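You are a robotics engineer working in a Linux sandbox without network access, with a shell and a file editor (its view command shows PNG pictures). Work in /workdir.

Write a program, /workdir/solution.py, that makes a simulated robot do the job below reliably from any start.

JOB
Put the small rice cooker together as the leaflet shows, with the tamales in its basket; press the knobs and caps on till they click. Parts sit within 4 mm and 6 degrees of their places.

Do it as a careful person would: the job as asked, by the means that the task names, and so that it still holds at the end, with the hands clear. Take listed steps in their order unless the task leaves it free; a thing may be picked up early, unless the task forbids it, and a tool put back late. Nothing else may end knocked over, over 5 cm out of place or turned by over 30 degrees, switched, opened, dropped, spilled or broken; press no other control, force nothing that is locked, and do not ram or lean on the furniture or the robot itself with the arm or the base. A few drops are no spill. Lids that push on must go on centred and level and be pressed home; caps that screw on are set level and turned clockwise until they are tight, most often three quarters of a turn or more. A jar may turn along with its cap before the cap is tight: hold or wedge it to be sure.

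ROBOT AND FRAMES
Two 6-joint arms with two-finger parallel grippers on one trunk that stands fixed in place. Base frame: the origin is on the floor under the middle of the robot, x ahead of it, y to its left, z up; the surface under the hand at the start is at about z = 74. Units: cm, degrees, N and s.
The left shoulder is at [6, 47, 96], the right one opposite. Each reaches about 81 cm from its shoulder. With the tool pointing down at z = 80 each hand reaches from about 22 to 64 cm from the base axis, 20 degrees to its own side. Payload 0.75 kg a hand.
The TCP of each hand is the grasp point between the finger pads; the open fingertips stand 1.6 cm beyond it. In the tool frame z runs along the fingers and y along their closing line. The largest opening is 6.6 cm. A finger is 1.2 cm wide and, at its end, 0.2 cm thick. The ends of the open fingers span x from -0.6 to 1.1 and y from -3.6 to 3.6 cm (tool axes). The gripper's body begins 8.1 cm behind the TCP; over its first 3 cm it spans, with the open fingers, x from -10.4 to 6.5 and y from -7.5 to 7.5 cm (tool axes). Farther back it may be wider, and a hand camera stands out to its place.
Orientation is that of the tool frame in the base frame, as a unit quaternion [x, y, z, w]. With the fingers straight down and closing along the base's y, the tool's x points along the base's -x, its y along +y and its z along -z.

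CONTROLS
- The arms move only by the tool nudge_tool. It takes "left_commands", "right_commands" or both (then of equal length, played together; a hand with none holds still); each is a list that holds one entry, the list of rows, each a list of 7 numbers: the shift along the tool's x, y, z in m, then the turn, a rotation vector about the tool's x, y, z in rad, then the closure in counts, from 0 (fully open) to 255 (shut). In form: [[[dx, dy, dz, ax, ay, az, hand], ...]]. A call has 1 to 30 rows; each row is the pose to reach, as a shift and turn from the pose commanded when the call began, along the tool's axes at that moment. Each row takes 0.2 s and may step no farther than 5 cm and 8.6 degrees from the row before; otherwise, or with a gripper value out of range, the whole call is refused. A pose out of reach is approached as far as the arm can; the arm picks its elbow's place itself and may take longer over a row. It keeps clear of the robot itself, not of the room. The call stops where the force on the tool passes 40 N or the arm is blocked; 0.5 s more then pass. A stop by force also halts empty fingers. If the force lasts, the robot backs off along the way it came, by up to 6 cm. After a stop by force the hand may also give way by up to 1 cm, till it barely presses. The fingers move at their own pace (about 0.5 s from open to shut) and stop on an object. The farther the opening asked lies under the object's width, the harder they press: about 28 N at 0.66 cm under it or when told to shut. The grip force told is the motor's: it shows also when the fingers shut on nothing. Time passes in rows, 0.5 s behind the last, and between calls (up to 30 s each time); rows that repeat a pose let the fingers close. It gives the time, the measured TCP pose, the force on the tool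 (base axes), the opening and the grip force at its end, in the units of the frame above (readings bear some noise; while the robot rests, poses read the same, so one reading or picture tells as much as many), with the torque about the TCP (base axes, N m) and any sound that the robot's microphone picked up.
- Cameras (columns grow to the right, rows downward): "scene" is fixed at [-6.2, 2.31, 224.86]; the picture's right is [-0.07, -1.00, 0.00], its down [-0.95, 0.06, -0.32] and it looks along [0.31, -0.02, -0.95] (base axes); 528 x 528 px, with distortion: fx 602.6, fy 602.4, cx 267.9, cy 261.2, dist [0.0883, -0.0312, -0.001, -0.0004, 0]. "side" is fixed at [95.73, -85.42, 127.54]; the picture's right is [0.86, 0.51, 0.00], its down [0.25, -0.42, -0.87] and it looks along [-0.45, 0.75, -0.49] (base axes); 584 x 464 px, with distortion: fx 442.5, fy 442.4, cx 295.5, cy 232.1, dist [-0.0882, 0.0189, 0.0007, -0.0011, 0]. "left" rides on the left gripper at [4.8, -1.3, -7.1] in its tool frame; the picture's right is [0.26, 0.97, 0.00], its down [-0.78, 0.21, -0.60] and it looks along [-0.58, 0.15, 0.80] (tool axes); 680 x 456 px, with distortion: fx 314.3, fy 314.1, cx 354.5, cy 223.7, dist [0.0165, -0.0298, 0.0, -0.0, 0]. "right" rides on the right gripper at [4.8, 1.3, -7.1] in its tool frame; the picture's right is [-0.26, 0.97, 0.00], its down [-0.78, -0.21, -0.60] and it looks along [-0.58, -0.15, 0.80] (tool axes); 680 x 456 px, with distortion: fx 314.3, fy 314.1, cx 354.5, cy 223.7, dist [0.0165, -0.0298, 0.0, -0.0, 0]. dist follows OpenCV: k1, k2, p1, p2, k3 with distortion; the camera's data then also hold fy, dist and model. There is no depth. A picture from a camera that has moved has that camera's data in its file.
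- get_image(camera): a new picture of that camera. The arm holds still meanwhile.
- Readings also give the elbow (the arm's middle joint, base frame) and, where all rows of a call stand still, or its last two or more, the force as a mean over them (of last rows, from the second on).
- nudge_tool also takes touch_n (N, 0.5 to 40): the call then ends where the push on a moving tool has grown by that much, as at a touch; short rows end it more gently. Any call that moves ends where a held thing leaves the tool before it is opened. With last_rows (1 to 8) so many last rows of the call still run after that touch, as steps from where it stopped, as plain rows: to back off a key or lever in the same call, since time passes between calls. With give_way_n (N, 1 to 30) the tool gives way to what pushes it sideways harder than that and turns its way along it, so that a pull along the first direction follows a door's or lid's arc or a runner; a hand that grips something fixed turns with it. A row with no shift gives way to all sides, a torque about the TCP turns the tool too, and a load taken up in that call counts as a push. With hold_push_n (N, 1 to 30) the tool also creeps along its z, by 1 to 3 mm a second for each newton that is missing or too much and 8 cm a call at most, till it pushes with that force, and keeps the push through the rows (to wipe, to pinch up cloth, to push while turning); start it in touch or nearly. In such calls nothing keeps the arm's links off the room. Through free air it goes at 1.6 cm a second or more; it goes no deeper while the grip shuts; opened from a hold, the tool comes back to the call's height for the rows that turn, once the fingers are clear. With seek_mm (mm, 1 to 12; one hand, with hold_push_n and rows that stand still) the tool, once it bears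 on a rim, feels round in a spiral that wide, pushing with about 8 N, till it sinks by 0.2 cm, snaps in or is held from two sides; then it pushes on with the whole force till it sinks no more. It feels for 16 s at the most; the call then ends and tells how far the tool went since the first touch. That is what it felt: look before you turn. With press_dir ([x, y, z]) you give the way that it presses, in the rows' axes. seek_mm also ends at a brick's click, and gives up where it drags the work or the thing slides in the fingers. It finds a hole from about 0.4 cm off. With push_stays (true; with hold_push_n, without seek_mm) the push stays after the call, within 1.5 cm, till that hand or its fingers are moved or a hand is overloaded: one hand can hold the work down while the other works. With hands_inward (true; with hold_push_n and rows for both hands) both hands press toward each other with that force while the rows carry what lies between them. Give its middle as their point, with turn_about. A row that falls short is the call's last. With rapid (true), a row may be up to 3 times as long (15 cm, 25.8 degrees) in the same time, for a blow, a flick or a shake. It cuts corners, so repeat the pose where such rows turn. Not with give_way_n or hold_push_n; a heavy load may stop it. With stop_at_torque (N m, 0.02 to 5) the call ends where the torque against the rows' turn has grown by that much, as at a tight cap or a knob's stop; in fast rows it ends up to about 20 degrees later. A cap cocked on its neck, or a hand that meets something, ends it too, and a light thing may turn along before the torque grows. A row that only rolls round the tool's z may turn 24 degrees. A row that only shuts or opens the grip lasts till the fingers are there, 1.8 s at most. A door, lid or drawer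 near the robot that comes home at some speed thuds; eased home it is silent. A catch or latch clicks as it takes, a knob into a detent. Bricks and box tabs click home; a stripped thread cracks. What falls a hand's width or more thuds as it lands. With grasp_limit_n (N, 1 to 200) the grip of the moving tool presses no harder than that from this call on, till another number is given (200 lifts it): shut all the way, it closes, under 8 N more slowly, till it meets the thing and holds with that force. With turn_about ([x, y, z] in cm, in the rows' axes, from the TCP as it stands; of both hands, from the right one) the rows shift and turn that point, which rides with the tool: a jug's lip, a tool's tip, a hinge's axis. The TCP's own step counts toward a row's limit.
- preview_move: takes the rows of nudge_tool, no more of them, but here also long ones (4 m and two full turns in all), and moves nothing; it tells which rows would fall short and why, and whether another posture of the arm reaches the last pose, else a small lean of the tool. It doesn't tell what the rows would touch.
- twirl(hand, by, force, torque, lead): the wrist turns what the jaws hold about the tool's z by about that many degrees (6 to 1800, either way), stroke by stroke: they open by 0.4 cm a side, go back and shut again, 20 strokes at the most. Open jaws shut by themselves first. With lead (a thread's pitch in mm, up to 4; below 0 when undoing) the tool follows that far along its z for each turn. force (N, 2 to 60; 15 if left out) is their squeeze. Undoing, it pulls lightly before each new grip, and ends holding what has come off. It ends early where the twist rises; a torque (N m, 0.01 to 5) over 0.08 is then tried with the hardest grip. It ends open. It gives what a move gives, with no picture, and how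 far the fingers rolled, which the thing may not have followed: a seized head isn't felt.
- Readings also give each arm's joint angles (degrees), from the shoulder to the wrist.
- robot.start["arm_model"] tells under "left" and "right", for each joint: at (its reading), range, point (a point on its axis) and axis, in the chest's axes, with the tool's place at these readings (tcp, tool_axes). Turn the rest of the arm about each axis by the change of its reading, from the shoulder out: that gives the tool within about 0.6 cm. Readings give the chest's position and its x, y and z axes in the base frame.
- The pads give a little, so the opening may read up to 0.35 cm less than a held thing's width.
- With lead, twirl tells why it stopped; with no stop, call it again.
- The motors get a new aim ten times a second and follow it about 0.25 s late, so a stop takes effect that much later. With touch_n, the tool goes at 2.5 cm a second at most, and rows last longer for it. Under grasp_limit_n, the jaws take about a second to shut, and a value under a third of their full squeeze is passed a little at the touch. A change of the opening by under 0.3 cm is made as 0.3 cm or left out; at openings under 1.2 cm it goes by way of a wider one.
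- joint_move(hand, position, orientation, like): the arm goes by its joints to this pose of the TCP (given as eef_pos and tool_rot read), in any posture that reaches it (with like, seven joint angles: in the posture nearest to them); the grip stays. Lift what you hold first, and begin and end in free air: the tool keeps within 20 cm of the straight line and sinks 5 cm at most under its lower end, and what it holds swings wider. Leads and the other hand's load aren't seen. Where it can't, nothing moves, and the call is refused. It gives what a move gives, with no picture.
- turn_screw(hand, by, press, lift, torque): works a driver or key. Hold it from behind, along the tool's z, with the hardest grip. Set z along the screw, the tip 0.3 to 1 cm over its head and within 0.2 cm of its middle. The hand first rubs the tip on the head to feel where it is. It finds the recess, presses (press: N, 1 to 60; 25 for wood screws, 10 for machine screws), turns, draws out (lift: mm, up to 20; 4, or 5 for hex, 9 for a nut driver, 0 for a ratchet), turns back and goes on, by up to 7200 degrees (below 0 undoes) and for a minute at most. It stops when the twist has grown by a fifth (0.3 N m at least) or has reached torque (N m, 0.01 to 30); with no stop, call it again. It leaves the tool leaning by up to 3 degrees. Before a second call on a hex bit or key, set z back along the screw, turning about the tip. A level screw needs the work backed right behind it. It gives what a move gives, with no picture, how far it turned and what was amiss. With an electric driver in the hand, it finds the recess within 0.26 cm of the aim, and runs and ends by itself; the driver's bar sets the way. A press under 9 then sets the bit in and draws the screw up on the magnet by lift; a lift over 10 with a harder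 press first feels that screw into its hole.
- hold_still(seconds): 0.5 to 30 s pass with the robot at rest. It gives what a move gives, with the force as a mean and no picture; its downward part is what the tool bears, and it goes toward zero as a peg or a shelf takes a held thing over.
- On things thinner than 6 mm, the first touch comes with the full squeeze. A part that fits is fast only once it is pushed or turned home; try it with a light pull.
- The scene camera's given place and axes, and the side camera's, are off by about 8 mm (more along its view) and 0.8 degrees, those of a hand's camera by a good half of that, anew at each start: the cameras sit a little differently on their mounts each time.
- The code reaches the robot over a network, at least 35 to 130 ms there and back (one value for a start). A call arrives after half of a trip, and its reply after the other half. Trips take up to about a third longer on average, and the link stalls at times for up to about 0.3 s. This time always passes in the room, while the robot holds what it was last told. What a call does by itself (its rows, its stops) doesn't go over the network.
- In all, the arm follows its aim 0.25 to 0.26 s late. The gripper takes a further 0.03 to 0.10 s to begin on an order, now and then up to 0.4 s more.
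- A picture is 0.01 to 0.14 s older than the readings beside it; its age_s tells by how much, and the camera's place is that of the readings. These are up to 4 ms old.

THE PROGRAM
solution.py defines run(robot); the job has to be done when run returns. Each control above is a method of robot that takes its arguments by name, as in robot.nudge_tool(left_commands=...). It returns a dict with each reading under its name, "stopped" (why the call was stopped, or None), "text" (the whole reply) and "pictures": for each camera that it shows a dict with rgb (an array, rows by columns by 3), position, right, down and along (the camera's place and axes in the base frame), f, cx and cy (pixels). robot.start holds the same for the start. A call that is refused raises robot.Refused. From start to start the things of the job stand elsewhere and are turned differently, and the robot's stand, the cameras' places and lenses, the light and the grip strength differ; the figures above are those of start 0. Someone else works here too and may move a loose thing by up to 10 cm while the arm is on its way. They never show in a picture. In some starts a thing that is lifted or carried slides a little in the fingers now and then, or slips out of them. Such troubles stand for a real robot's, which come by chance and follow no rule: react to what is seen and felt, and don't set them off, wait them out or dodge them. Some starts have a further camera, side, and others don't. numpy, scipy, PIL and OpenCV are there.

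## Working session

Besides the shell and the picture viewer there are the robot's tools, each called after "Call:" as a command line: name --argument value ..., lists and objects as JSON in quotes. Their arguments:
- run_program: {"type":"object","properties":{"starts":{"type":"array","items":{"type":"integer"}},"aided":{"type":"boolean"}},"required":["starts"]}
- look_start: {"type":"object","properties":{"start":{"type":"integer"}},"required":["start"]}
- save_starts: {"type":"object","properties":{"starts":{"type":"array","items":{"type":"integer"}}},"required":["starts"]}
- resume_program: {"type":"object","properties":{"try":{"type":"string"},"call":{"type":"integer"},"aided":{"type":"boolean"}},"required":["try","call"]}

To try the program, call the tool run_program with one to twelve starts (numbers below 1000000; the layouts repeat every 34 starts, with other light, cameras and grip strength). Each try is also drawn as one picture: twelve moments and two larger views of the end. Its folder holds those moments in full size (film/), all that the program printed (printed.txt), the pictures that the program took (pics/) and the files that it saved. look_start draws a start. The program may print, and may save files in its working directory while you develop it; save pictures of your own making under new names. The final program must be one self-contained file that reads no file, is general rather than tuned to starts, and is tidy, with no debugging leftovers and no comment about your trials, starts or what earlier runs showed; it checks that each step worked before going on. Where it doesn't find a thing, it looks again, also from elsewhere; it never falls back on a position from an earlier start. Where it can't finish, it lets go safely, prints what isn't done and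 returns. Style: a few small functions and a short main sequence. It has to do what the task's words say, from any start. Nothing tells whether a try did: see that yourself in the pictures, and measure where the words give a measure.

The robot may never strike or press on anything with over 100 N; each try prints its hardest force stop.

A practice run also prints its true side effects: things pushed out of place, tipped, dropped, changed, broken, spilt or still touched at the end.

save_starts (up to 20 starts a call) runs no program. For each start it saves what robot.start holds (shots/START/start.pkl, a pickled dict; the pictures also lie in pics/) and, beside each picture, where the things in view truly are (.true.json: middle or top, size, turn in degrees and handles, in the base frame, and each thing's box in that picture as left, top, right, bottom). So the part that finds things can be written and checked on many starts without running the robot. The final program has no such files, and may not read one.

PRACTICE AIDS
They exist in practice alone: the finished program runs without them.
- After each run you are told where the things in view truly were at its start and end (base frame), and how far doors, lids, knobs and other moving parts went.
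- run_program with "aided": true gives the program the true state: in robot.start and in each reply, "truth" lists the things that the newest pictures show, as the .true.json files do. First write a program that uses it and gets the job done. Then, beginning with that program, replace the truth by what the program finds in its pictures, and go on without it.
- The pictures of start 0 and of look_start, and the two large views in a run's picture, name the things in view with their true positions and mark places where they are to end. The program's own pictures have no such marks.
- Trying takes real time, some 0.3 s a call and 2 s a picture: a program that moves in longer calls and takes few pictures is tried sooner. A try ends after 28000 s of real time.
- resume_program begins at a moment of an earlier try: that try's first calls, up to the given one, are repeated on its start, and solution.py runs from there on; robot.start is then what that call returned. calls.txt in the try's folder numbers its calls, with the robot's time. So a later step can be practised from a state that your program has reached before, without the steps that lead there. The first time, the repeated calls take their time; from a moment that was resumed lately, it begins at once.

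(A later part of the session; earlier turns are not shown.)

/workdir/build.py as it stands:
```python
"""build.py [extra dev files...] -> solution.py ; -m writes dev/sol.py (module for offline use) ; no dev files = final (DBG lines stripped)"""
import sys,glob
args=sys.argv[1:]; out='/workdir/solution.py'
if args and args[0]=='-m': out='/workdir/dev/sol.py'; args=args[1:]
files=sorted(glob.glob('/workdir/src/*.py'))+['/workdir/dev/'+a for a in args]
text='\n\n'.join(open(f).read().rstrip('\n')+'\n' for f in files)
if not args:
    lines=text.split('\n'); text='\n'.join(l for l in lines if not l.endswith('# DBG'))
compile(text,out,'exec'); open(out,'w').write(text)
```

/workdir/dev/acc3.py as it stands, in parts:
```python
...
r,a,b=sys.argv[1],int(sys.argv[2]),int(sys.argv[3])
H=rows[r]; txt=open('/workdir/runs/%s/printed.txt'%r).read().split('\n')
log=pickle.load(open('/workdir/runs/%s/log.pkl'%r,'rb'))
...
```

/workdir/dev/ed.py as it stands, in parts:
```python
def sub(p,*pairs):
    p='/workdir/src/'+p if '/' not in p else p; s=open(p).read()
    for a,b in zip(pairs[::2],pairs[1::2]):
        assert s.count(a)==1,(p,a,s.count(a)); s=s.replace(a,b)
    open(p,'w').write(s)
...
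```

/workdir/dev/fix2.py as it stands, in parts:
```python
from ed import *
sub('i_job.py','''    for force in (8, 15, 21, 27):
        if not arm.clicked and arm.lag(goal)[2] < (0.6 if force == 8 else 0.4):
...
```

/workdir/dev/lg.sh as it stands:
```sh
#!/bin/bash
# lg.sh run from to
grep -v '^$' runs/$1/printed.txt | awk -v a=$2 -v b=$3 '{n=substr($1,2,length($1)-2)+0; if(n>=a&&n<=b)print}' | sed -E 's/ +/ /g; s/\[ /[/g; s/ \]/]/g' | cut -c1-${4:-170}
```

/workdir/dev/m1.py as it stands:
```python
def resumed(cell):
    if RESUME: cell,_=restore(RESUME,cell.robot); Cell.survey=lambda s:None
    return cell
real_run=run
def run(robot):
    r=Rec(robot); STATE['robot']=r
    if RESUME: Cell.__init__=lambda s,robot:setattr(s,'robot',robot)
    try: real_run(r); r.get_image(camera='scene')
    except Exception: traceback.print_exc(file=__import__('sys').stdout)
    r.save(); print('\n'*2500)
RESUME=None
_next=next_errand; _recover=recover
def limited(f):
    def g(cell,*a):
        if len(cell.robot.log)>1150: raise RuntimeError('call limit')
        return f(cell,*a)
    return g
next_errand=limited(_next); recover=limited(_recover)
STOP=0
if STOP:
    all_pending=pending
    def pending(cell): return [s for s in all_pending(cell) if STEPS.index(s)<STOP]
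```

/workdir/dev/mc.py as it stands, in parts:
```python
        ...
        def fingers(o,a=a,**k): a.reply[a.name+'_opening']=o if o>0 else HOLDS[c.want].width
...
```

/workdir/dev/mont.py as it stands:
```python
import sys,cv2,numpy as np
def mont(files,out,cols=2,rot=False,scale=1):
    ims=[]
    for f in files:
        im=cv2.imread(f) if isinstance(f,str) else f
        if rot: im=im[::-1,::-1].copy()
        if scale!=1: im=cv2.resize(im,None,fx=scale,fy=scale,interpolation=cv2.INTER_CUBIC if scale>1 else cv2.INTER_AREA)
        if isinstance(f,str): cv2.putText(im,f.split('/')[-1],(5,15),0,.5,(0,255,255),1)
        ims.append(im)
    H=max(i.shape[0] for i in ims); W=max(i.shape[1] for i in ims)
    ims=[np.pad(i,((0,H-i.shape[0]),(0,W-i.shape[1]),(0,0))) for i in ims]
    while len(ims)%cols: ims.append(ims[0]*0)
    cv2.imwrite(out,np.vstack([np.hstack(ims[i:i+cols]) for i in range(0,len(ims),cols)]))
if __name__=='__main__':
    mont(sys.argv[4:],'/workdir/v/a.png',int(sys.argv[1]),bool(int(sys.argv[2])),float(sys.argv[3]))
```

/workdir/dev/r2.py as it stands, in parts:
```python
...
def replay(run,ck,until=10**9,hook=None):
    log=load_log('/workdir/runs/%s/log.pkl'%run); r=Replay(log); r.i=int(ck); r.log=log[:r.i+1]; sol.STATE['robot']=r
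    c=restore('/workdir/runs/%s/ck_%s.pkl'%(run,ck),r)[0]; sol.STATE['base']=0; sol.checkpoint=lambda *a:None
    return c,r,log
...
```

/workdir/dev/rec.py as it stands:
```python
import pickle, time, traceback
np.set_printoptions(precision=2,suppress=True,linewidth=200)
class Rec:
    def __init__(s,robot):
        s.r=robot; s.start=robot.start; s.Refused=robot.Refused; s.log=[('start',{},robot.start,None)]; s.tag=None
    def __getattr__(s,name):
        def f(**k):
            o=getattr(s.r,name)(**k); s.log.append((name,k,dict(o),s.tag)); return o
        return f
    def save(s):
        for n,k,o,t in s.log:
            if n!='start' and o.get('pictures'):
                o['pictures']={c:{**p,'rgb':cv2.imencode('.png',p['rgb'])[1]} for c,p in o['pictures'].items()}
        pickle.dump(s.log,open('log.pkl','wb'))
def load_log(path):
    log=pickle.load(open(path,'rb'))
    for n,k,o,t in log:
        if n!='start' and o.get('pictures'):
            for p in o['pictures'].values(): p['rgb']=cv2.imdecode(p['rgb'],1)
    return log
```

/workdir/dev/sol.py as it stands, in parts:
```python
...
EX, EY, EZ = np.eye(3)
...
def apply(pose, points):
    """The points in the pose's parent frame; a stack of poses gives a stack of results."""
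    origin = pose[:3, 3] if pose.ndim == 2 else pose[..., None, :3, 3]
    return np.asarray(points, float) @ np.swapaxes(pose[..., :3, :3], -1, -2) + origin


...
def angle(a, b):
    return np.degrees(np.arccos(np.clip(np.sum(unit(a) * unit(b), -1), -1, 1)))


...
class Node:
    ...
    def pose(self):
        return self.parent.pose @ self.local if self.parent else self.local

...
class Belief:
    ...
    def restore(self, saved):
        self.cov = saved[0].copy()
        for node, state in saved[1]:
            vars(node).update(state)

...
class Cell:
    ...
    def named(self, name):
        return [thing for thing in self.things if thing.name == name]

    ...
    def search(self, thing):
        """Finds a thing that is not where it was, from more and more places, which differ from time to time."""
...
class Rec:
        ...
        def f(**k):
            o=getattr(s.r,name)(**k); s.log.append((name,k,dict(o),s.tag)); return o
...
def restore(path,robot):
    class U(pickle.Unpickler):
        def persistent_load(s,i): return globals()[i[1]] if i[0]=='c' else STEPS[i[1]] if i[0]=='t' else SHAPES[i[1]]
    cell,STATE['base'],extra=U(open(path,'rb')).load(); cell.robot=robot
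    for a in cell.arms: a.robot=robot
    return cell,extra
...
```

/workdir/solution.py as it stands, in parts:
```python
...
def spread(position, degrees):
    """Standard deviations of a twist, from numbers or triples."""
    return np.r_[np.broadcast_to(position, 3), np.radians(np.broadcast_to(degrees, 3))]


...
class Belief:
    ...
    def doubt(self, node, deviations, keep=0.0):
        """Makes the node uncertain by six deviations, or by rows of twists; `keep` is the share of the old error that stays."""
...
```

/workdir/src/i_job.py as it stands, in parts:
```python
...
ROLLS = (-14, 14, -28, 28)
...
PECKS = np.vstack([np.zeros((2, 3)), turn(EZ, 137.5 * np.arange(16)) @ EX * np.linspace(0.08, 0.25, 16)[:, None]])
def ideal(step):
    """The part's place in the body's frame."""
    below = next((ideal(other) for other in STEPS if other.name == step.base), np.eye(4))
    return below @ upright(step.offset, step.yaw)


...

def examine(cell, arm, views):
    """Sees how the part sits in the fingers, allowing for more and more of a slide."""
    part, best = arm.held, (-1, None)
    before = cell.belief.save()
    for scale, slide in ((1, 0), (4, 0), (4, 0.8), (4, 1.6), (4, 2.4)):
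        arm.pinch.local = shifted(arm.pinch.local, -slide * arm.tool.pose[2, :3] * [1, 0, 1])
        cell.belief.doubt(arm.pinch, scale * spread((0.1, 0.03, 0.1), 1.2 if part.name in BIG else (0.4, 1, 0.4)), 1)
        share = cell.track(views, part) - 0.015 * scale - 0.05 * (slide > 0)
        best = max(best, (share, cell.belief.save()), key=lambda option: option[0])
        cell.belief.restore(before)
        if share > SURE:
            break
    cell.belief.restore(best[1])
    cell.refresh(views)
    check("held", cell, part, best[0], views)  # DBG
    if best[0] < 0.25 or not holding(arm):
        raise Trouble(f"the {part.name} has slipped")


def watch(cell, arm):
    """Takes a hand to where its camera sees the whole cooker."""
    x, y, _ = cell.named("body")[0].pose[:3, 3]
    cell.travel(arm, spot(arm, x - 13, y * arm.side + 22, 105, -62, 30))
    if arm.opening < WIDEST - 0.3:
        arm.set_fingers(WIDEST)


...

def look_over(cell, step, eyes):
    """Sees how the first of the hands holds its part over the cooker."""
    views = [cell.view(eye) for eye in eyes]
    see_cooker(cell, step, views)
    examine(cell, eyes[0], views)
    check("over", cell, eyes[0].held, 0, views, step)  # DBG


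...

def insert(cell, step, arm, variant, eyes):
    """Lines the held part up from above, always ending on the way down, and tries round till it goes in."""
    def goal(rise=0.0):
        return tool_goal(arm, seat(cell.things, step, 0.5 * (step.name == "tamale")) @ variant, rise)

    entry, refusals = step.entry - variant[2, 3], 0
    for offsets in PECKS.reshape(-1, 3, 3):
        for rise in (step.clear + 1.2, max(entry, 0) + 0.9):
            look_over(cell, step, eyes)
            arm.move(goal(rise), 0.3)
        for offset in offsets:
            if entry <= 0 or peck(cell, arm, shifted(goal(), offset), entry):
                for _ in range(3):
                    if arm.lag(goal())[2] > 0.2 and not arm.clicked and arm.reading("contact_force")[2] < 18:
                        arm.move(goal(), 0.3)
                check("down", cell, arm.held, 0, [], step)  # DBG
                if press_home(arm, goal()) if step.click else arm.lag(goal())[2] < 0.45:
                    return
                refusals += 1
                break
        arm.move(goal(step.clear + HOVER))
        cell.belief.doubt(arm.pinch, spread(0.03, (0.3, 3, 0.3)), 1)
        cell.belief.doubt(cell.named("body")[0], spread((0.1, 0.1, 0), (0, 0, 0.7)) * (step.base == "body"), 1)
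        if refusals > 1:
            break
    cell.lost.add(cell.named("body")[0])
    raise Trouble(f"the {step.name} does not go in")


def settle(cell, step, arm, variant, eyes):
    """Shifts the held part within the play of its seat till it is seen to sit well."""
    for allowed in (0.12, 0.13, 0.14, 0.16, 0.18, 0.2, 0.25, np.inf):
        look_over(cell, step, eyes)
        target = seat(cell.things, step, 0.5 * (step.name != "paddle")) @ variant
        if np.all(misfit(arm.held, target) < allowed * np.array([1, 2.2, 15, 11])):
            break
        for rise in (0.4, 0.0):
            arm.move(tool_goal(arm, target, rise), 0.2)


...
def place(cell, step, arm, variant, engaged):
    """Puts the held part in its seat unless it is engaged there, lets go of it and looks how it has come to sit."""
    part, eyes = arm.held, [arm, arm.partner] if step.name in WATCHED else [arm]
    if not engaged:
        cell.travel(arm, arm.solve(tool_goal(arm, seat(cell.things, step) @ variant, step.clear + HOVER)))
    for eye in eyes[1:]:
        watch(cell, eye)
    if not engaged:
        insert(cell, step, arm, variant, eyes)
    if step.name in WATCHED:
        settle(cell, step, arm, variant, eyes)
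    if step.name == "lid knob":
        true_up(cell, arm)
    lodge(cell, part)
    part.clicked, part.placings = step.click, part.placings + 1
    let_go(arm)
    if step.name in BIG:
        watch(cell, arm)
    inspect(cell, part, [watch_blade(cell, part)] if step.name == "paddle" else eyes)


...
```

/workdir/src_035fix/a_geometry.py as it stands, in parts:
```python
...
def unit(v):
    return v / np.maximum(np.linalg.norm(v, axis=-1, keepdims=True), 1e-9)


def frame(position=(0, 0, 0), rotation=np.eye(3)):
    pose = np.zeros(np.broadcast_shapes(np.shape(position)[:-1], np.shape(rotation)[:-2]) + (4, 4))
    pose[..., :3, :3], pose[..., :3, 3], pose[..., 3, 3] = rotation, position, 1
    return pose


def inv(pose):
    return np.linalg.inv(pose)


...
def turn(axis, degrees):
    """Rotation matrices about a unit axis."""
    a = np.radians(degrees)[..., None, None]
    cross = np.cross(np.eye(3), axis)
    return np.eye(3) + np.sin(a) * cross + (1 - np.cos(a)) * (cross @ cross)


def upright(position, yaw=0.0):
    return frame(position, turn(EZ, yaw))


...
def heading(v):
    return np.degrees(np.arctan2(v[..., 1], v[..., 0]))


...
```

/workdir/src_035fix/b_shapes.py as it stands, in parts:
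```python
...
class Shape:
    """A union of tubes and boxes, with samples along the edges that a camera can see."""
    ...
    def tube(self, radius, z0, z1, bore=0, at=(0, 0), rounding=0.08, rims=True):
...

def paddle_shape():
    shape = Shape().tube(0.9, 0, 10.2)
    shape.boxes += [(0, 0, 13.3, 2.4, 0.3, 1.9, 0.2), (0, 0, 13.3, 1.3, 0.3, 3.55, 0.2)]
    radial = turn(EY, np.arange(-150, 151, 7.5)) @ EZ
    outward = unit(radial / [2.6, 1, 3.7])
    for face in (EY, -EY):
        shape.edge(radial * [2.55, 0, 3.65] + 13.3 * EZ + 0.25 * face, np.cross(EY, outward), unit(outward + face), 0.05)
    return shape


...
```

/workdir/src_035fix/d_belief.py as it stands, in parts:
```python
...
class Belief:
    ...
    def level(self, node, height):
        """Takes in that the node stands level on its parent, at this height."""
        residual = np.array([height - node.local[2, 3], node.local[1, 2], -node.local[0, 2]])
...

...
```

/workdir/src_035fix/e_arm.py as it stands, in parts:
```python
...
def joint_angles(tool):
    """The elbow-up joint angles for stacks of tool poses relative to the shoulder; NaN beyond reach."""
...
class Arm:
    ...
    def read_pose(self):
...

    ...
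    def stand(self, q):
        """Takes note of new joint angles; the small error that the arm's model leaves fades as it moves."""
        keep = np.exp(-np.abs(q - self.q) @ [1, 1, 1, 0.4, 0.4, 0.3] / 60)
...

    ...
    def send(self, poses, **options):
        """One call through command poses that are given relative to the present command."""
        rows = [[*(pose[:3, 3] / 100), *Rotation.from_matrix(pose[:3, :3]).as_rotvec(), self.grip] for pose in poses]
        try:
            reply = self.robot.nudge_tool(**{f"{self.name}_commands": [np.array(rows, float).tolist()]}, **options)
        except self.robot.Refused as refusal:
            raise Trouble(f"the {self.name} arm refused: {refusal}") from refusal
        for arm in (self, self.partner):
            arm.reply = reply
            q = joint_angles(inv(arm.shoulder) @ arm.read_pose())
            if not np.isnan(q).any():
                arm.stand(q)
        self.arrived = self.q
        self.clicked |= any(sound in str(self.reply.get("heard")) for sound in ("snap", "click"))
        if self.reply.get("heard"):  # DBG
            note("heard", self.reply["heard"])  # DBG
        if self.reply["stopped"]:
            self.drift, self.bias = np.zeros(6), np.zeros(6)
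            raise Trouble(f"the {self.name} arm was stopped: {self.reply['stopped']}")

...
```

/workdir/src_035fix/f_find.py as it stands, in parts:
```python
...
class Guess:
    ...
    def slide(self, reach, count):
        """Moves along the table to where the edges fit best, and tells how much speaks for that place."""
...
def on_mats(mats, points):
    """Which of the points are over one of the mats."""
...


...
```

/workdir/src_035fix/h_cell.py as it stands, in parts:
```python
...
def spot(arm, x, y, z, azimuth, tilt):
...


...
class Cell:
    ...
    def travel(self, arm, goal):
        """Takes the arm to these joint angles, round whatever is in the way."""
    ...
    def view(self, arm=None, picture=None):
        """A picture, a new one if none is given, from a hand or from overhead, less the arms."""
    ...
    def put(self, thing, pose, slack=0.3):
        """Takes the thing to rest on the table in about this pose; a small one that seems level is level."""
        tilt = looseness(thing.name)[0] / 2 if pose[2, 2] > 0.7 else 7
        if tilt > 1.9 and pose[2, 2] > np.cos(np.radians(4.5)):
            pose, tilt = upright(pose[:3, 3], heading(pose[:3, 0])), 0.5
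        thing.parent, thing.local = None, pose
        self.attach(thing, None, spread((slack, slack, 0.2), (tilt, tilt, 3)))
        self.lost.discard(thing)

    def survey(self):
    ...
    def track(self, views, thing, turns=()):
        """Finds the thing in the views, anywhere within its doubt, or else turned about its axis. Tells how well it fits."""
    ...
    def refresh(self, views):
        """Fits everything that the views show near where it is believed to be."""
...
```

View /workdir/v/a.png

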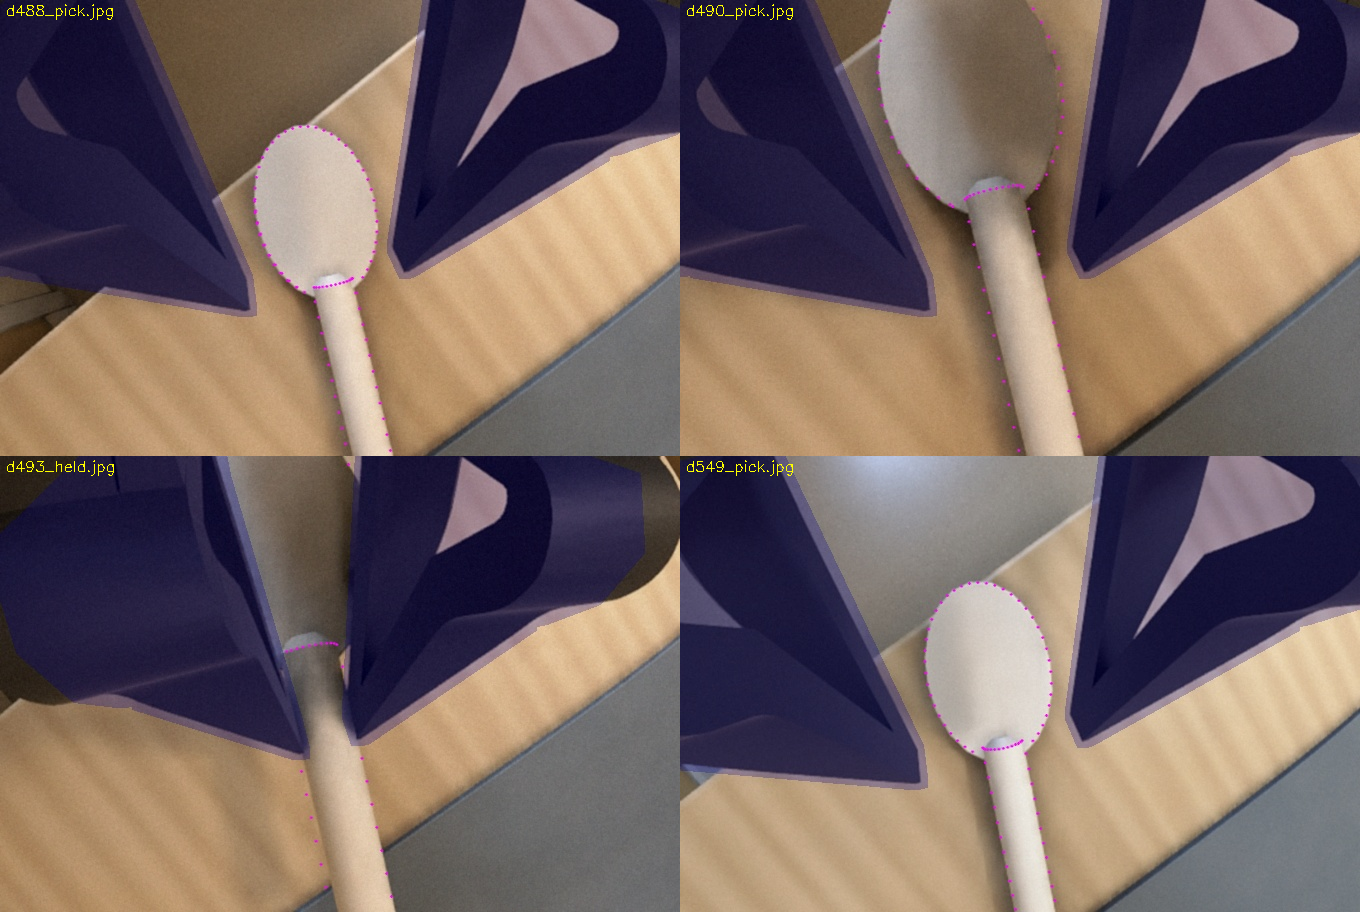

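```bash
cd /workdir; python build.py -m rec.py dbg.py >/dev/null; cd dev; cat > pad1.py <<'EOF'
import sys,glob,re,pickle,numpy as np
from sol import *
np.set_printoptions(precision=2,suppress=True,linewidth=200)
for run in sorted(glob.glob('/workdir/runs/03[239]_start*')):
    txt=open(run+'/printed.txt').read()
    m=re.search(r'\[(\d+)\] plan paddle (left|right)',txt); k=re.search(r'pick paddle [0-9].*T90',txt)
    if not m or not k: continue
    s=run.split('/')[-1]
    for ck in (min(int(f.split('_')[-1][:-4]) for f in glob.glob(run+'/ck_*')),int(m.group(1))):
        cell,_=restore(run+'/ck_%d.pkl'%ck,None); p=cell.named('paddle')[0]
        s+='  | ck%d end z %.2f mid z %.2f blade z %.2f pitch %.1f roll %.0f mat %s'%(ck,*apply(p.pose,np.outer((0,8,13.3),EZ))[:,2],90-angle(p.pose[:3,2],EZ),90-angle(p.pose[:3,0],EZ),on_mats(cell.mats,apply(p.pose,np.outer((0,10),EZ)))*1)
    print(s,re.search(r'err.*',k.group(0)).group(0))
EOF
OMP_NUM_THREADS=1 python pad1.py; sed -n 95,225p ../src/f_find.py
```

```text
032_start230  | ck37 end z 74.80 mid z 74.78 blade z 74.77 pitch -0.1 roll -14 mat [0 0]  | ck460 end z 74.78 mid z 74.74 blade z 74.72 pitch -0.2 roll -12 mat [0 0] err [ 0.01  0.56 -0.02] T90
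033_start252  | ck37 end z 74.81 mid z 74.77 blade z 74.75 pitch -0.2 roll 5 mat [0 0]  | ck480 end z 74.68 mid z 74.67 blade z 74.65 pitch -0.1 roll 6 mat [0 0] err [ 0.08  0.32 -0.12] T90
033_start253  | ck37 end z 74.85 mid z 74.81 blade z 74.79 pitch -0.3 roll -12 mat [0 0]  | ck450 end z 74.78 mid z 74.75 blade z 74.74 pitch -0.2 roll -10 mat [0 0] err [-0.03  0.31 -0.07] T90
033_start264  | ck37 end z 75.58 mid z 75.18 blade z 74.91 pitch -2.9 roll -15 mat [0 0]  | ck535 end z 75.69 mid z 75.20 blade z 74.88 pitch -3.5 roll -13 mat [0 0] err [0.1  0.33 0.38] T90
033_start265  | ck37 end z 74.77 mid z 74.83 blade z 74.87 pitch 0.4 roll -12 mat [1 0]  | ck651 end z 74.80 mid z 74.78 blade z 74.76 pitch -0.2 roll -10 mat [1 0] err [ 0.04  0.51 -0.03] T90
033_start270  | ck37 end z 74.85 mid z 74.77 blade z 74.72 pitch -0.6 roll 12 mat [0 0]  | ck497 end z 74.78 mid z 74.75 blade z 74.74 pitch -0.2 roll 11 mat [0 0] err [-0.18  0.41 -0.1 ] T90
039_start1114  | ck37 end z 75.60 mid z 75.15 blade z 74.85 pitch -3.2 roll -17 mat [0 0]  | ck483 end z 75.77 mid z 75.25 blade z 74.90 pitch -3.7 roll -17 mat [0 0] err [0.14 0.45 0.47] T90
039_start287  | ck37 end z 74.74 mid z 74.80 blade z 74.84 pitch 0.5 roll -14 mat [0 0]  | ck478 end z 74.85 mid z 74.71 blade z 74.62 pitch -1.0 roll -8 mat [0 0] err [ 0.28  0.07 -0.04] T90
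039_start298  | ck37 end z 74.94 mid z 74.82 blade z 74.75 pitch -0.8 roll -16 mat [0 0]  | ck544 end z 74.82 mid z 74.79 blade z 74.77 pitch -0.2 roll -12 mat [0 0] err [-0.05  0.33 -0.02] T90
039_start304  | ck37 end z 74.76 mid z 74.69 blade z 74.63 pitch -0.6 roll 13 mat [0 0]  | ck499 end z 74.71 mid z 74.67 blade z 74.64 pitch -0.3 roll 11 mat [0 0] err [-0.08  0.18 -0.11] T90
        best[np.linalg.norm(grid - grid[spot], axis=2) < max(3, stance.length)] = 0


def all_places(area, cell, yaws):
    return (upright(spot, yaw) for spot in table_grid(cell, *area).reshape(-1, 3) for yaw in yaws)


class Guess:
    """A thing put on trial at some place, with the views that show that place best."""

    def __init__(self, name, stance, place, views, others):
        self.stance, self.anchor, self.large = stance, Node(place), name in BIG or name == "leaflet"
        self.thing, middle = Thing(name, stance.pose, self.anchor), place[:3, 3] + EZ * stance.heights[0] / 2
        self.views = sorted((view for view in views if view.shows(view.project(middle))),
                            key=lambda view: np.linalg.norm(view.pose[:3, 3] - middle) / view.focal[0])[:5]
        self.others = [other for other in others if np.linalg.norm(other.pose[:3, 3] - middle) < 25]
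        self.score = self.slide(3.5 if self.large else 2.1, 21)

    def slide(self, reach, count):
        """Moves along the table to where the edges fit best, and tells how much speaks for that place."""
        steps = np.linspace(-reach, reach, count)
        slides = np.dstack([*np.meshgrid(steps, steps), np.zeros((count, count))]).reshape(-1, 3)
        score = np.zeros(len(slides))
        for view in self.views:
            points, pixels, normals, weight = (column[::2] for column in view.outline(self.thing, self.others))
            if len(points):
                rates = np.stack([view.project(points + d) - pixels for d in np.eye(3)], 1)
                coarse = self.large and np.abs(rates[0]).max() > 5
                score += weight @ (view.edginess(pixels[:, None] + slides @ rates, normals, coarse)[0] - 0.2)
        score = cv2.GaussianBlur(score.reshape(count, count), (0, 0), 0.7)
        self.anchor.local = shifted(self.anchor.local, slides[score.argmax()])
        return score.max()

    def settle(self, deviations, reaches, widely=True):
        belief = Belief()
        belief.doubt(self.anchor, deviations)
        seen = self.views, [self.thing], self.others
        belief.fit(*seen, reaches, belief.grope(*seen) if widely else 0.0)

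    def judge(self):
        """The fit's score, less what speaks against it: another colour, or a place that is taken."""
        def depth(points, others):
            return -min((other.shape.distance(apply(inv(other.pose) @ self.thing.pose, points)).min() for other in others), default=1)

        seen = self.views, self.thing, self.others
        sure = [other for other in self.others if other.parent or other.name in ("body", self.thing.name)]
        apart = depth([[0, 0, min(KINDS[self.thing.name].height / 2, 3)]], self.others) < 0
        clash = depth(self.thing.shape.skin[0], sure) > 0.45
        return apart * self.stance.odds * agreement(*seen) - max(0.25 - tint(*seen), 0) - 0.2 * clash

    def refine(self):
        """Fits the thing as it rests on the table, and tells its score."""
        deviations = spread((0.6, 0.6, 0.2), looseness(self.thing.name) / (1 if len(self.views) > 1 else 3))
        self.settle(deviations, (7, 4) if self.large else (4,), not self.large)
        place, turns = self.anchor.local, []
        for yaw in [0] if oblong(self.stance) or self.thing.name == "leaflet" else self.stance.yaws:
            self.anchor.local = place @ upright((0, 0, 0), yaw)
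            turns.append((self.slide(0, 1) if self.large else self.slide(1, 11), self.anchor.local))
        self.anchor.local = max(turns, key=lambda option: option[0])[1]
        self.settle(deviations, (5, 3, 2), not self.large)
        return self.judge()

    def lean(self):
        """Fits the thing as it may rest on a neighbour, aslant and higher up, and tells its score."""
        self.anchor.local = shifted(self.anchor.local, EZ)
        for scale in (1, 1, 1, 0.5, 0.2):
            self.settle(scale * spread(1.2, 9), (5, 3))
        seen = sum(view.support(self.thing, self.others)[1] > 10 for view in self.views)
        return 0.8 * self.judge() * (seen > 1 and lowest(self.thing.name, self.thing.pose) > TABLE - 0.5)


def agreement(views, thing, others):
    """The share of the thing's outline that lies on edges, over the views; little outline counts for less."""
    shares, amounts = np.array([view.support(thing, others) for view in views] + [(0, 8)]).T
    return shares @ amounts / amounts.sum()


def tint(views, thing, others):
    """How much of the thing's colour lies just inside its outline."""
    inside = []
    for view in views:
        points, pixels, normals, weight = view.outline(thing, others)
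        depth = np.maximum(0.4 * view.focal[0] / np.linalg.norm(points - view.pose[:3, 3], axis=1), 2.5)
        if np.any(weight == 1):
            inside.extend(view.likeness(KINDS[thing.name].colour, (pixels - depth[:, None] * normals)[weight == 1]))
    return np.mean(inside) if inside else 0.0


def lowest(name, pose):
    return apply(pose, SHAPES[name].corners)[:, 2].min()


def looseness(name):
    """How far a thing may tilt (degrees) where it lies on the edge of a mat, and how far it may be turned."""
    return np.array([1, 1, 0]) * min(6, 9 / KINDS[name].length) + [0, 0, 10]


def find(name, views, others, area=WHOLE_TABLE, fallen=False, level=0.0):
    """The best guess for a thing that is none of the others, and its score. Goes by colour; failing that, by edges alone."""
    hulls = [apply(other.pose, hull) for other in others for hull in other.shape.hulls() if not level]
    masks, best, score = [view.without(hulls, 2) for view in views], None, 0.0
    trials = [(stance, coloured_places(name, stance, views, masks, area, level), 0.52) for stance in stances(name)]
    if name == "leaflet":
        trials = [(trials[0][0], all_places(area, 7, trials[0][0].yaws), 0.52)]
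    elif name not in (*WATCHED, *FIXTURES):
        trials.append((trials[0][0], all_places(area, 4, [0]), SURE))
    for stance, places, enough in trials:
        if score < enough:
            guesses = sorted((Guess(name, stance, place, views, others) for place in places), key=lambda guess: -guess.score)
            for guess in guesses[:max(4, len(guesses) // 40)]:
                for fit in (guess.refine, guess.lean)[:1 + fallen]:
                    if guess.views and score < 0.52 and (result := fit()) > score:
                        best, score = Thing(name, guess.thing.pose), result
    return best, score


def on_mats(mats, points):
    """Which of the points are over one of the mats."""
    return np.any([np.all(np.abs(apply(inv(mat), points)[..., :2]) < MAT, -1) for mat in mats], 0)


def find_mats(views, things):
    """The poses of the two mats: on either side, the oblong in which the least bare wood shows."""
    masks = [view.without([apply(t.pose, hull) for t in things for hull in t.shape.hulls()], 2) for view in views]
    grid, yaws = table_grid(1), range(-12, 13, 2)
    wood, seen = np.moveaxis(colour_maps(views, masks, BARE, grid, [0]), 2, 0)
    oblongs = [on_mats([upright((0, 0, 0), yaw)], table_grid(1, (-22, -22), (23, 23))) for yaw in yaws]
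    scores = np.array([cv2.filter2D((0.35 * seen - wood) / (seen + 0.005), -1, np.float32(oblong), borderType=cv2.BORDER_CONSTANT)
                       for oblong in oblongs])
    bests = [np.unravel_index(np.argmax(scores * (side * grid[..., 1] > 15)), scores.shape) for side in (1, -1)]
    return [upright(grid[row, column], yaws[i]) for i, row, column in bests]
```

```bash
cd /workdir/dev; cat r2.py; cat > fix3.py <<'EOF'
from ed import *
sub('h_cell.py','''; a small one that seems level is level."""''','''; a small one or the paddle that seems level is level."""''',
'''            pose, tilt = upright(pose[:3, 3], heading(pose[:3, 0])), 0.5
''','''            pose, tilt = upright(pose[:3, 3], heading(pose[:3, 0])), 0.5
        if thing.name == "paddle" and abs(pitch := angle(pose[:3, 2], EZ) - 90) < 6:
            axes = turn(unit(np.cross(pose[:3, 2], EZ)), pitch) @ pose[:3, :3]
            pose, tilt = frame(apply(pose, BLADE), axes) @ frame(-BLADE), 0.5
''')
sub('b_shapes.py','''def paddle_shape():
    shape = Shape().tube(0.9, 0, 10.2)
    shape.boxes += [(0, 0, 13.3, 2.4, 0.3, 1.9, 0.2), (0, 0, 13.3, 1.3, 0.3, 3.55, 0.2)]
''','''BLADE = 13.3 * EZ  # the middle of the paddle's blade


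def paddle_shape():
    shape = Shape().tube(0.9, 0, 10.2)
    shape.boxes += [(*BLADE, 2.4, 0.3, 1.9, 0.2), (*BLADE, 1.3, 0.3, 3.55, 0.2)]
''','+ 13.3 * EZ + 0.25','+ BLADE + 0.25')
sub('i_job.py','''def watch(cell, arm):
    """Takes a hand to where its camera sees the whole cooker."""
    x, y, _ = cell.named("body")[0].pose[:3, 3]
    cell.travel(arm, spot(arm, x - 13, y * arm.side + 22, 105, -62, 30))
''','''def watch(cell, arm, aim=(0, 0, 0)):
    """Takes a hand to where its camera sees the whole cooker, and this point of it between the fingers."""
    body = cell.named("body")[0].pose
    (x, y, _), aim = body[:3, 3], body[:3, :3] @ aim * [1, arm.side, 0]
    cell.travel(arm, spot(arm, x - 13, y * arm.side + 22, 105, heading(aim + [13, -22, 0]) - 2.6, 30))
''',
'''        watch(cell, eye)
''','''        watch(cell, eye, ideal(step)[:3, 3] * (step.name == "paddle"))
''',
'''def examine(cell, arm, views):
    """Sees how the part sits in the fingers, allowing for more and more of a slide."""
''','''def examine(cell, arm, views, slides=(0.8, 1.6, 2.4)):
    """Sees how the part sits in the fingers, allowing for more and more of a slide."""
''',
'''in ((1, 0), (4, 0), (4, 0.8), (4, 1.6), (4, 2.4)):''','''in ((1, 0), *((4, slide) for slide in (0, *slides))):''',
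'''def look_over(cell, step, eyes):
    """Sees how the first of the hands holds its part over the cooker."""
''','''def look_over(cell, step, eyes, **options):
    """Sees how the first of the hands holds its part over the cooker."""
''',
'''    examine(cell, eyes[0], views)
''','''    examine(cell, eyes[0], views, **options)
''',
'''0.25, np.inf):
        look_over(cell, step, eyes)
''','''0.25, np.inf):
        look_over(cell, step, eyes, slides=())
''')
EOF
python fix3.py; cd ..; python build.py -m rec.py dbg.py; sed -n 1,80p src/a_geometry.py | grep -n "def turn" -A8
```

```text
"""replays from a checkpoint with the logged replies: r2.py run ck ; hooks can be set"""
from p5 import *
def replay(run,ck,until=10**9,hook=None):
    log=load_log('/workdir/runs/%s/log.pkl'%run); r=Replay(log); r.i=int(ck); r.log=log[:r.i+1]; sol.STATE['robot']=r
    c=restore('/workdir/runs/%s/ck_%s.pkl'%(run,ck),r)[0]; sol.STATE['base']=0; sol.checkpoint=lambda *a:None
    return c,r,log
def truth_at(log,k):
    T={}
    for n,kk,o,t in log[:k+1]:
        now={}
        for x in o.get('truth') or []: now.setdefault(x['name'],[]).append(x)
        T.update(now)
    return truth_things([x for v in T.values() for x in v if NAMES.get(x['name'],x['name']) in SHAPES])
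42:def turn(axis, degrees):
43-    """Rotation matrices about a unit axis."""
44-    a = np.radians(degrees)[..., None, None]
45-    cross = np.cross(np.eye(3), axis)
46-    return np.eye(3) + np.sin(a) * cross + (1 - np.cos(a)) * (cross @ cross)
47-
48-
49-def upright(position, yaw=0.0):
50-    return frame(position, turn(EZ, yaw))
```

```bash
cd /workdir/dev; cat > pad2.py <<'EOF'
"""lying paddle: the pick looks replayed with and without levelling"""
import sys,glob,re
from r2 import *
np.set_printoptions(precision=2,suppress=True,linewidth=200)
sol.note=lambda *a:None
for run in sys.argv[1:]:
    txt=open('/workdir/runs/%s/printed.txt'%run).read()
    ck=int(re.search(r'\[(\d+)\] plan paddle (left|right)',txt).group(1)); name=re.search(r'\[(\d+)\] plan paddle (left|right)',txt).group(2)
    looks=[int(x) for x in re.findall(r'\[(\d+)\] pick paddle [0-9]',txt)][:2]
    for level in (0,1):
        c,r,log=replay(run,ck); p=c.named('paddle')[0]; arm=c.arms[name=='right']; s='%s level %d'%(run,level)
        c.put(p,p.pose) if level else 0
        for i in range(ck+1,looks[-1]+1):
            n,k,o,t=log[i]
            if n=='nudge_tool':
                for a in c.arms: a.reply=o; a.stand(joint_angles(inv(a.shoulder)@a.read_pose()))
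            if i in looks:
                r.i=i-1; v=c.view(arm); share=c.track([v],p,ROLLS); c.refresh([v])
                s+=' | share %.2f z %s roll %.0f xy %s yaw %.1f'%(share,apply(p.pose,np.outer((0,8,13.3),EZ))[:,2],90-angle(p.pose[:3,0],EZ),apply(p.pose,8.5*EZ)[:2],heading(p.pose[:3,2]))
        print(s)
EOF
OMP_NUM_THREADS=1 python pad2.py 033_start264 033_start265 032_start230 033_start252 033_start253 033_start270
```

```text
033_start264 level 0 | share 0.61 z [75.76 75.24 74.89] roll -14 xy [ 52.47 -59.18] yaw -117.8 | share 0.54 z [75.75 75.24 74.91] roll 1 xy [ 52.48 -59.12] yaw -118.0
033_start264 level 1 | share 0.70 z [74.88 74.88 74.88] roll -14 xy [ 52.45 -59.15] yaw -116.6 | share 0.70 z [74.82 74.85 74.87] roll -12 xy [ 52.44 -59.11] yaw -116.5
033_start265 level 0 | share 0.70 z [74.8  74.79 74.78] roll -13 xy [ 58.99 -51.3 ] yaw -107.7 | share 0.68 z [74.8  74.79 74.78] roll -13 xy [ 58.98 -51.28] yaw -107.8
033_start265 level 1 | share 0.72 z [74.77 74.8  74.82] roll -12 xy [ 59.   -51.25] yaw -107.9 | share 0.68 z [74.72 74.78 74.82] roll -11 xy [ 58.98 -51.24] yaw -107.9
032_start230 level 0 | share 0.67 z [74.77 74.76 74.76] roll -15 xy [ 53.06 -58.78] yaw -115.4 | share 0.66 z [74.76 74.76 74.75] roll -12 xy [ 53.06 -58.77] yaw -115.5
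032_start230 level 1 | share 0.70 z [74.76 74.79 74.81] roll -14 xy [ 53.06 -58.75] yaw -115.7 | share 0.66 z [74.75 74.77 74.78] roll -11 xy [ 53.05 -58.74] yaw -115.8
033_start252 level 0 | share 0.55 z [74.69 74.68 74.68] roll 12 xy [ 49.45 -56.79] yaw -104.0 | share 0.61 z [74.68 74.68 74.68] roll 11 xy [ 49.47 -56.76] yaw -104.1
033_start252 level 1 | share 0.60 z [74.7  74.71 74.72] roll 11 xy [ 49.47 -56.73] yaw -104.2 | share 0.64 z [74.67 74.7  74.73] roll 11 xy [ 49.48 -56.69] yaw -104.3
033_start253 level 0 | share 0.75 z [74.79 74.77 74.76] roll -12 xy [ 67.09 -58.06] yaw -52.2 | share 0.73 z [74.78 74.77 74.76] roll -12 xy [ 67.09 -58.04] yaw -52.1
033_start253 level 1 | share 0.75 z [74.69 74.7  74.71] roll -12 xy [ 67.08 -58.06] yaw -52.3 | share 0.74 z [74.66 74.7  74.72] roll -12 xy [ 67.08 -58.05] yaw -52.1
033_start270 level 0 | share 0.67 z [74.77 74.75 74.74] roll 11 xy [ 72.85 -43.78] yaw 8.3 | share 0.69 z [74.77 74.76 74.75] roll 11 xy [ 72.84 -43.79] yaw 8.3
033_start270 level 1 | share 0.66 z [74.68 74.7  74.71] roll 11 xy [ 72.84 -43.78] yaw 8.4 | share 0.70 z [74.7  74.72 74.73] roll 11 xy [ 72.82 -43.8 ] yaw 8.4
```

```bash
cd /workdir; dev/lg.sh 039_start286 431 531 170 | grep -v "cooker\| over " | cut -c1-150 | head -90
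```

```text
[431] placed lid knob 0.64/0.53 off [0.08 0.03 0.02] t0.0 y0.0 | err [0.09 0.01 0.02] T0 z4.2
[431] final lid knob 0.00 off [0.09 0.04 0.01] t0.0 y0.0 | err [0.1 0.03 0.01] T0 z4.2
[431] checkpoint 431 t=647
[431] plan paddle holder right 0.0 True tilt 20.0 lean 0.0 0.0 0.0 roll 0.0
[436] pick paddle holder 0.07/0.07 | err [2.56 -4.78 -0.22] T11
[436] TROUBLE the paddle holder is not where it was
[442] search paddle holder 2 0.56 [58.45 -38.53 75.78] 86.0
[442] checkpoint 442 t=662
[442] plan paddle holder right 3.24 (array([61., -40.]), np.float64(-120.0)) tilt 90.0 lean 90.0 -1.4 0.0 roll 0.0
[446] pick paddle holder 0.60/0.89 | err [0.02 0.08 -0.06] T83
[450] pick paddle holder 0.63/0.81 | err [-0.01 0.09 -0.05] T83
[451] grip 3.78 33.1 [-0.08 -0.3 0.06] [8.6, 0.8, 0.7]
[453] held paddle holder 0.51/0.83 | err [0.08 0.16 -0.17] T84 hand [0.04 0. 0.09] [-0. -0.3 0.2]
[456] held paddle holder 0.48/0.44 | err [0.01 0.17 -0.17] T89 hand [0.03 -0.01 0.1] [-0. -0.5 0.3]
[461] checkpoint 461 t=706
[461] plan paddle holder right 0.18 True tilt 50.0 lean 0.0 0.0 -0.1 roll 0.0
[466] pick paddle holder 0.42/0.44 | err [-0.07 0.03 0.57] T83
[468] pick paddle holder 0.38/0.47 | err [-0.04 0.03 0.51] T83
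[469] grip 3.81 33.1 [0.14 0.15 0.11] [-4.9, -1.4, 2.6]
[471] held paddle holder 0.45/0.45 | err [-0.07 0.07 0.58] T83 hand [0.07 0.09 0.03] [-0.2 0.1 0.2]
[474] held paddle holder 0.50/0.47 | err [0.06 -0.51 -0.01] T2 hand [0.05 0.07 0.06] [-0.2 -0. 0.2]
[476] held paddle holder 0.51/0.50 | err [-0. -0.6 0.07] T1 hand [0.05 0.06 0.07] [-0.2 -0. 0.3]
[479] peck [0.2 0.05 4.55] of 4.45 F 2.6 [-2.9, -4.1, 9.2]
[480] risen [0.04 -0.05 0.49]
[482] peck [0.2 0.02 4.57] of 4.45 F -4.2 [0.2, 1.4, 5.6]
[483] risen [-0.15 -0.16 0.93]
[485] peck [0.17 0.11 4.54] of 4.45 F 1.4 [-1.0, -0.9, 9.1]
[486] risen [-0.03 -0.13 0.44]
[488] held paddle holder 0.48/0.46 | err [-0.01 -0.49 0.04] T0 hand [0.04 0.03 0.07] [-0.2 1.2 0.3]
[490] held paddle holder 0.48/0.47 | err [0.03 -0.55 0.05] T1 hand [0.03 0.03 0.08] [-0.2 1.2 0.4]
[493] peck [0.15 0.13 4.52] of 4.45 F 1.3 [-1.3, -1.2, 9.0]
[494] risen [-0.03 -0.13 0.54]
[496] peck [-0.03 0.08 4.37] of 4.45 F 1.1 [-1.5, -0.8, 5.7]
[497] risen [-0.13 -0.11 0.65]
[499] peck [0.24 0.1 4.57] of 4.45 F 2.2 [-3.3, -3.8, 10.8]
[500] risen [-0. -0.12 0.53]
[502] held paddle holder 0.51/0.46 | err [0.02 -0.51 -0.01] T1 hand [0.04 0.01 0.08] [-0.1 3.3 0.3]
[504] held paddle holder 0.49/0.45 | err [0.03 -0.6 -0.03] T2 hand [0.03 0.01 0.08] [-0.1 3.4 0.2]
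[507] peck [-0.01 0.07 4.29] of 4.45 F 2.6 [-3.5, -4.4, 7.0]
[508] risen [-0.05 -0.1 0.48]
[510] peck [0.14 0.17 4.51] of 4.45 F 1.6 [-0.8, -2.5, 8.2]
[511] risen [0. -0.09 0.59]
[513] peck [0.19 0.01 4.36] of 4.45 F 2.5 [-1.5, -3.4, 8.7]
[514] risen [-0.12 -0.08 0.47]
[516] held paddle holder 0.64/0.36 | err [0.05 -0.58 0.08] T3 hand [-0.03 -0. 0.06] [-0. 8.7 -0.1]
[518] held paddle holder 0.64/0.39 | err [-0.01 -0.65 0.] T3 hand [-0.05 -0. 0.08] [0. 9. -0.3]
[521] peck [0.12 0.08 4.49] of 4.45 F 3.4 [-1.6, 0.1, 8.2]
[522] risen [-0.07 -0.23 0.35]
[524] peck [0.2 0.19 4.52] of 4.45 F 1.8 [-1.9, -1.8, 9.9]
[525] risen [-0.05 -0.04 0.46]
[527] peck [0.03 0.2 4.43] of 4.45 F 2.7 [-1.3, -1.1, 7.4]
[528] risen [-0.03 -0.03 0.69]
[530] held paddle holder 0.62/0.39 | err [0.06 -0.53 -0.04] T1 hand [0.02 -0.01 0.06] [0.2 9.7 -0.5]
```

```bash
cd /workdir; d=runs/039_start286; python dev/mont.py 2 0 1.0 $d/d466_pick.jpg $d/d468_pick.jpg $d/d476_held.jpg $d/d518_held.jpg
```

```text
(no output)
```

View /workdir/v/a.png

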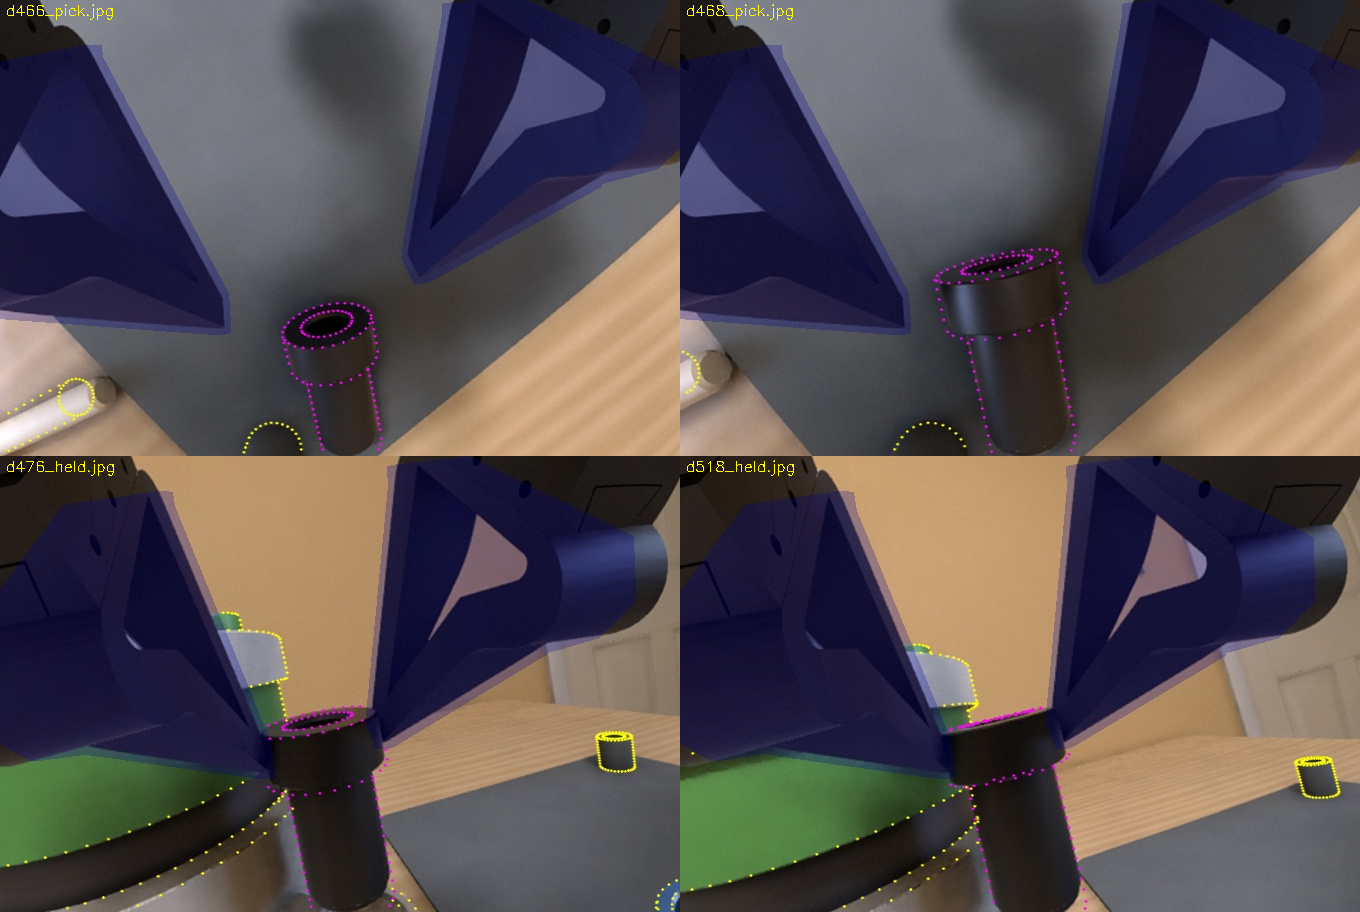

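```bash
cd /workdir; for d in runs/039*; do echo $d $(stat -c %y $d/solution.py | cut -c12-19) $(stat -c %y $d/pics/$(ls -tr $d/pics | head -1) | cut -c12-19) $(stat -c %y $d/printed.txt | cut -c12-19); done; for d in runs/035*; do echo $d $(stat -c %y $d/pics/$(ls -tr $d/pics | head -1) | cut -c12-19) $(stat -c %y $d/printed.txt | cut -c12-19); done
cd dev; cat > fix4.py <<'EOF'
from ed import *
sub('i_job.py','''    for offsets in PECKS.reshape(-1, 3, 3):
''','''    for rounds, offsets in enumerate(PECKS.reshape(-1, 3, 3)):
        if rounds == 2 and len(eyes) == 1:
            eyes = call_in_partner(cell, step, arm)
''',
'''def insert(cell, step, arm, variant, eyes):
''','''def call_in_partner(cell, step, arm):
    """The hands that are to look once one alone has failed; it judges badly how far off the held part is."""
    cell.belief.doubt(arm.pinch, spread((0.3, 0, 0.3), 0), 1)
    with contextlib.suppress(Trouble):
        watch(cell, arm.partner, ideal(step)[:3, 3])
        return [arm, arm.partner]
    return [arm]


def insert(cell, step, arm, variant, eyes):
''')
EOF
python fix4.py; cd ..; grep -h "over \|plan " runs/03[23]_start*/printed.txt | awk '/ plan /{if(n)print name, n/2; n=0; name=$3" "$4} / over /{n++}' | grep -v "tamale\|lid l\|lid r\|pot\|basket\|paddle [lr]" | awk '{print $NF}' | sort -n | uniq -c
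```

```text
runs/039_start1114 05:33:29 00:00:00 06:24:29
runs/039_start286 05:33:28 00:00:00 06:24:31
runs/039_start287 05:34:00 00:00:00 06:24:29
runs/039_start297 05:34:02 00:00:00 06:24:30
runs/039_start298 05:32:58 00:00:00 06:24:32
runs/039_start299 05:33:58 00:00:00 06:24:38
runs/039_start304 05:34:01 00:00:00 06:24:31
runs/039_start308 05:32:58 00:00:00 06:26:13
runs/039_start312 05:33:26 00:00:00 06:25:02
runs/039_start313 05:33:29 00:00:00 06:27:42
runs/039_start316 05:32:59 00:00:00 05:53:39
runs/039_start323 05:33:00 00:00:00 06:29:33
runs/035_start1114 00:00:00 04:45:30
runs/035_start1115 00:00:00 04:27:43
runs/035_start1116 00:00:00 04:29:00
runs/035_start1117 00:00:00 04:28:57
runs/035_start1118 00:00:00 04:27:23
runs/035_start1119 00:00:00 04:29:26
runs/035_start1120 00:00:00 04:26:22
runs/035_start1121 00:00:00 04:28:59
runs/035_start1122 00:00:00 04:30:50
runs/035_start1123 00:00:00 04:27:21
runs/035_start1124 00:00:00 04:25:05
runs/035_start1125 00:00:00 04:29:40
    161 1
     24 1.5
     23 2
      4 2.5
      1 3
      1 5
```

```bash
cd /workdir; for f in $(ls -tr runs/039_start308/ck_* | tail -7); do echo -n "$(basename $f) $(stat -c %y $f | cut -c12-19); "; done; echo; python build.py rec.py dbg.py m1.py; sed -i "s/if rounds == 2 and len(eyes)/if rounds == 2 * (round(100 * cell.robot.start['left_eef_pos'][0]) % 2) and len(eyes)/" solution.py; grep -n "if rounds ==" solution.py; python -c "import ast;ast.parse(open('solution.py').read())"; python -m pyflakes dev/sol.py 2>/dev/null | head
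```

```text
ck_411.pkl 05:49:00; ck_434.pkl 05:49:52; ck_458.pkl 05:50:47; ck_497.pkl 05:52:35; ck_525.pkl 05:53:23; ck_547.pkl 06:25:05; ck_580.pkl 06:25:59; 
1725:        if rounds == 2 * (round(100 * cell.robot.start['left_eef_pos'][0]) % 2) and len(eyes) == 1:
```

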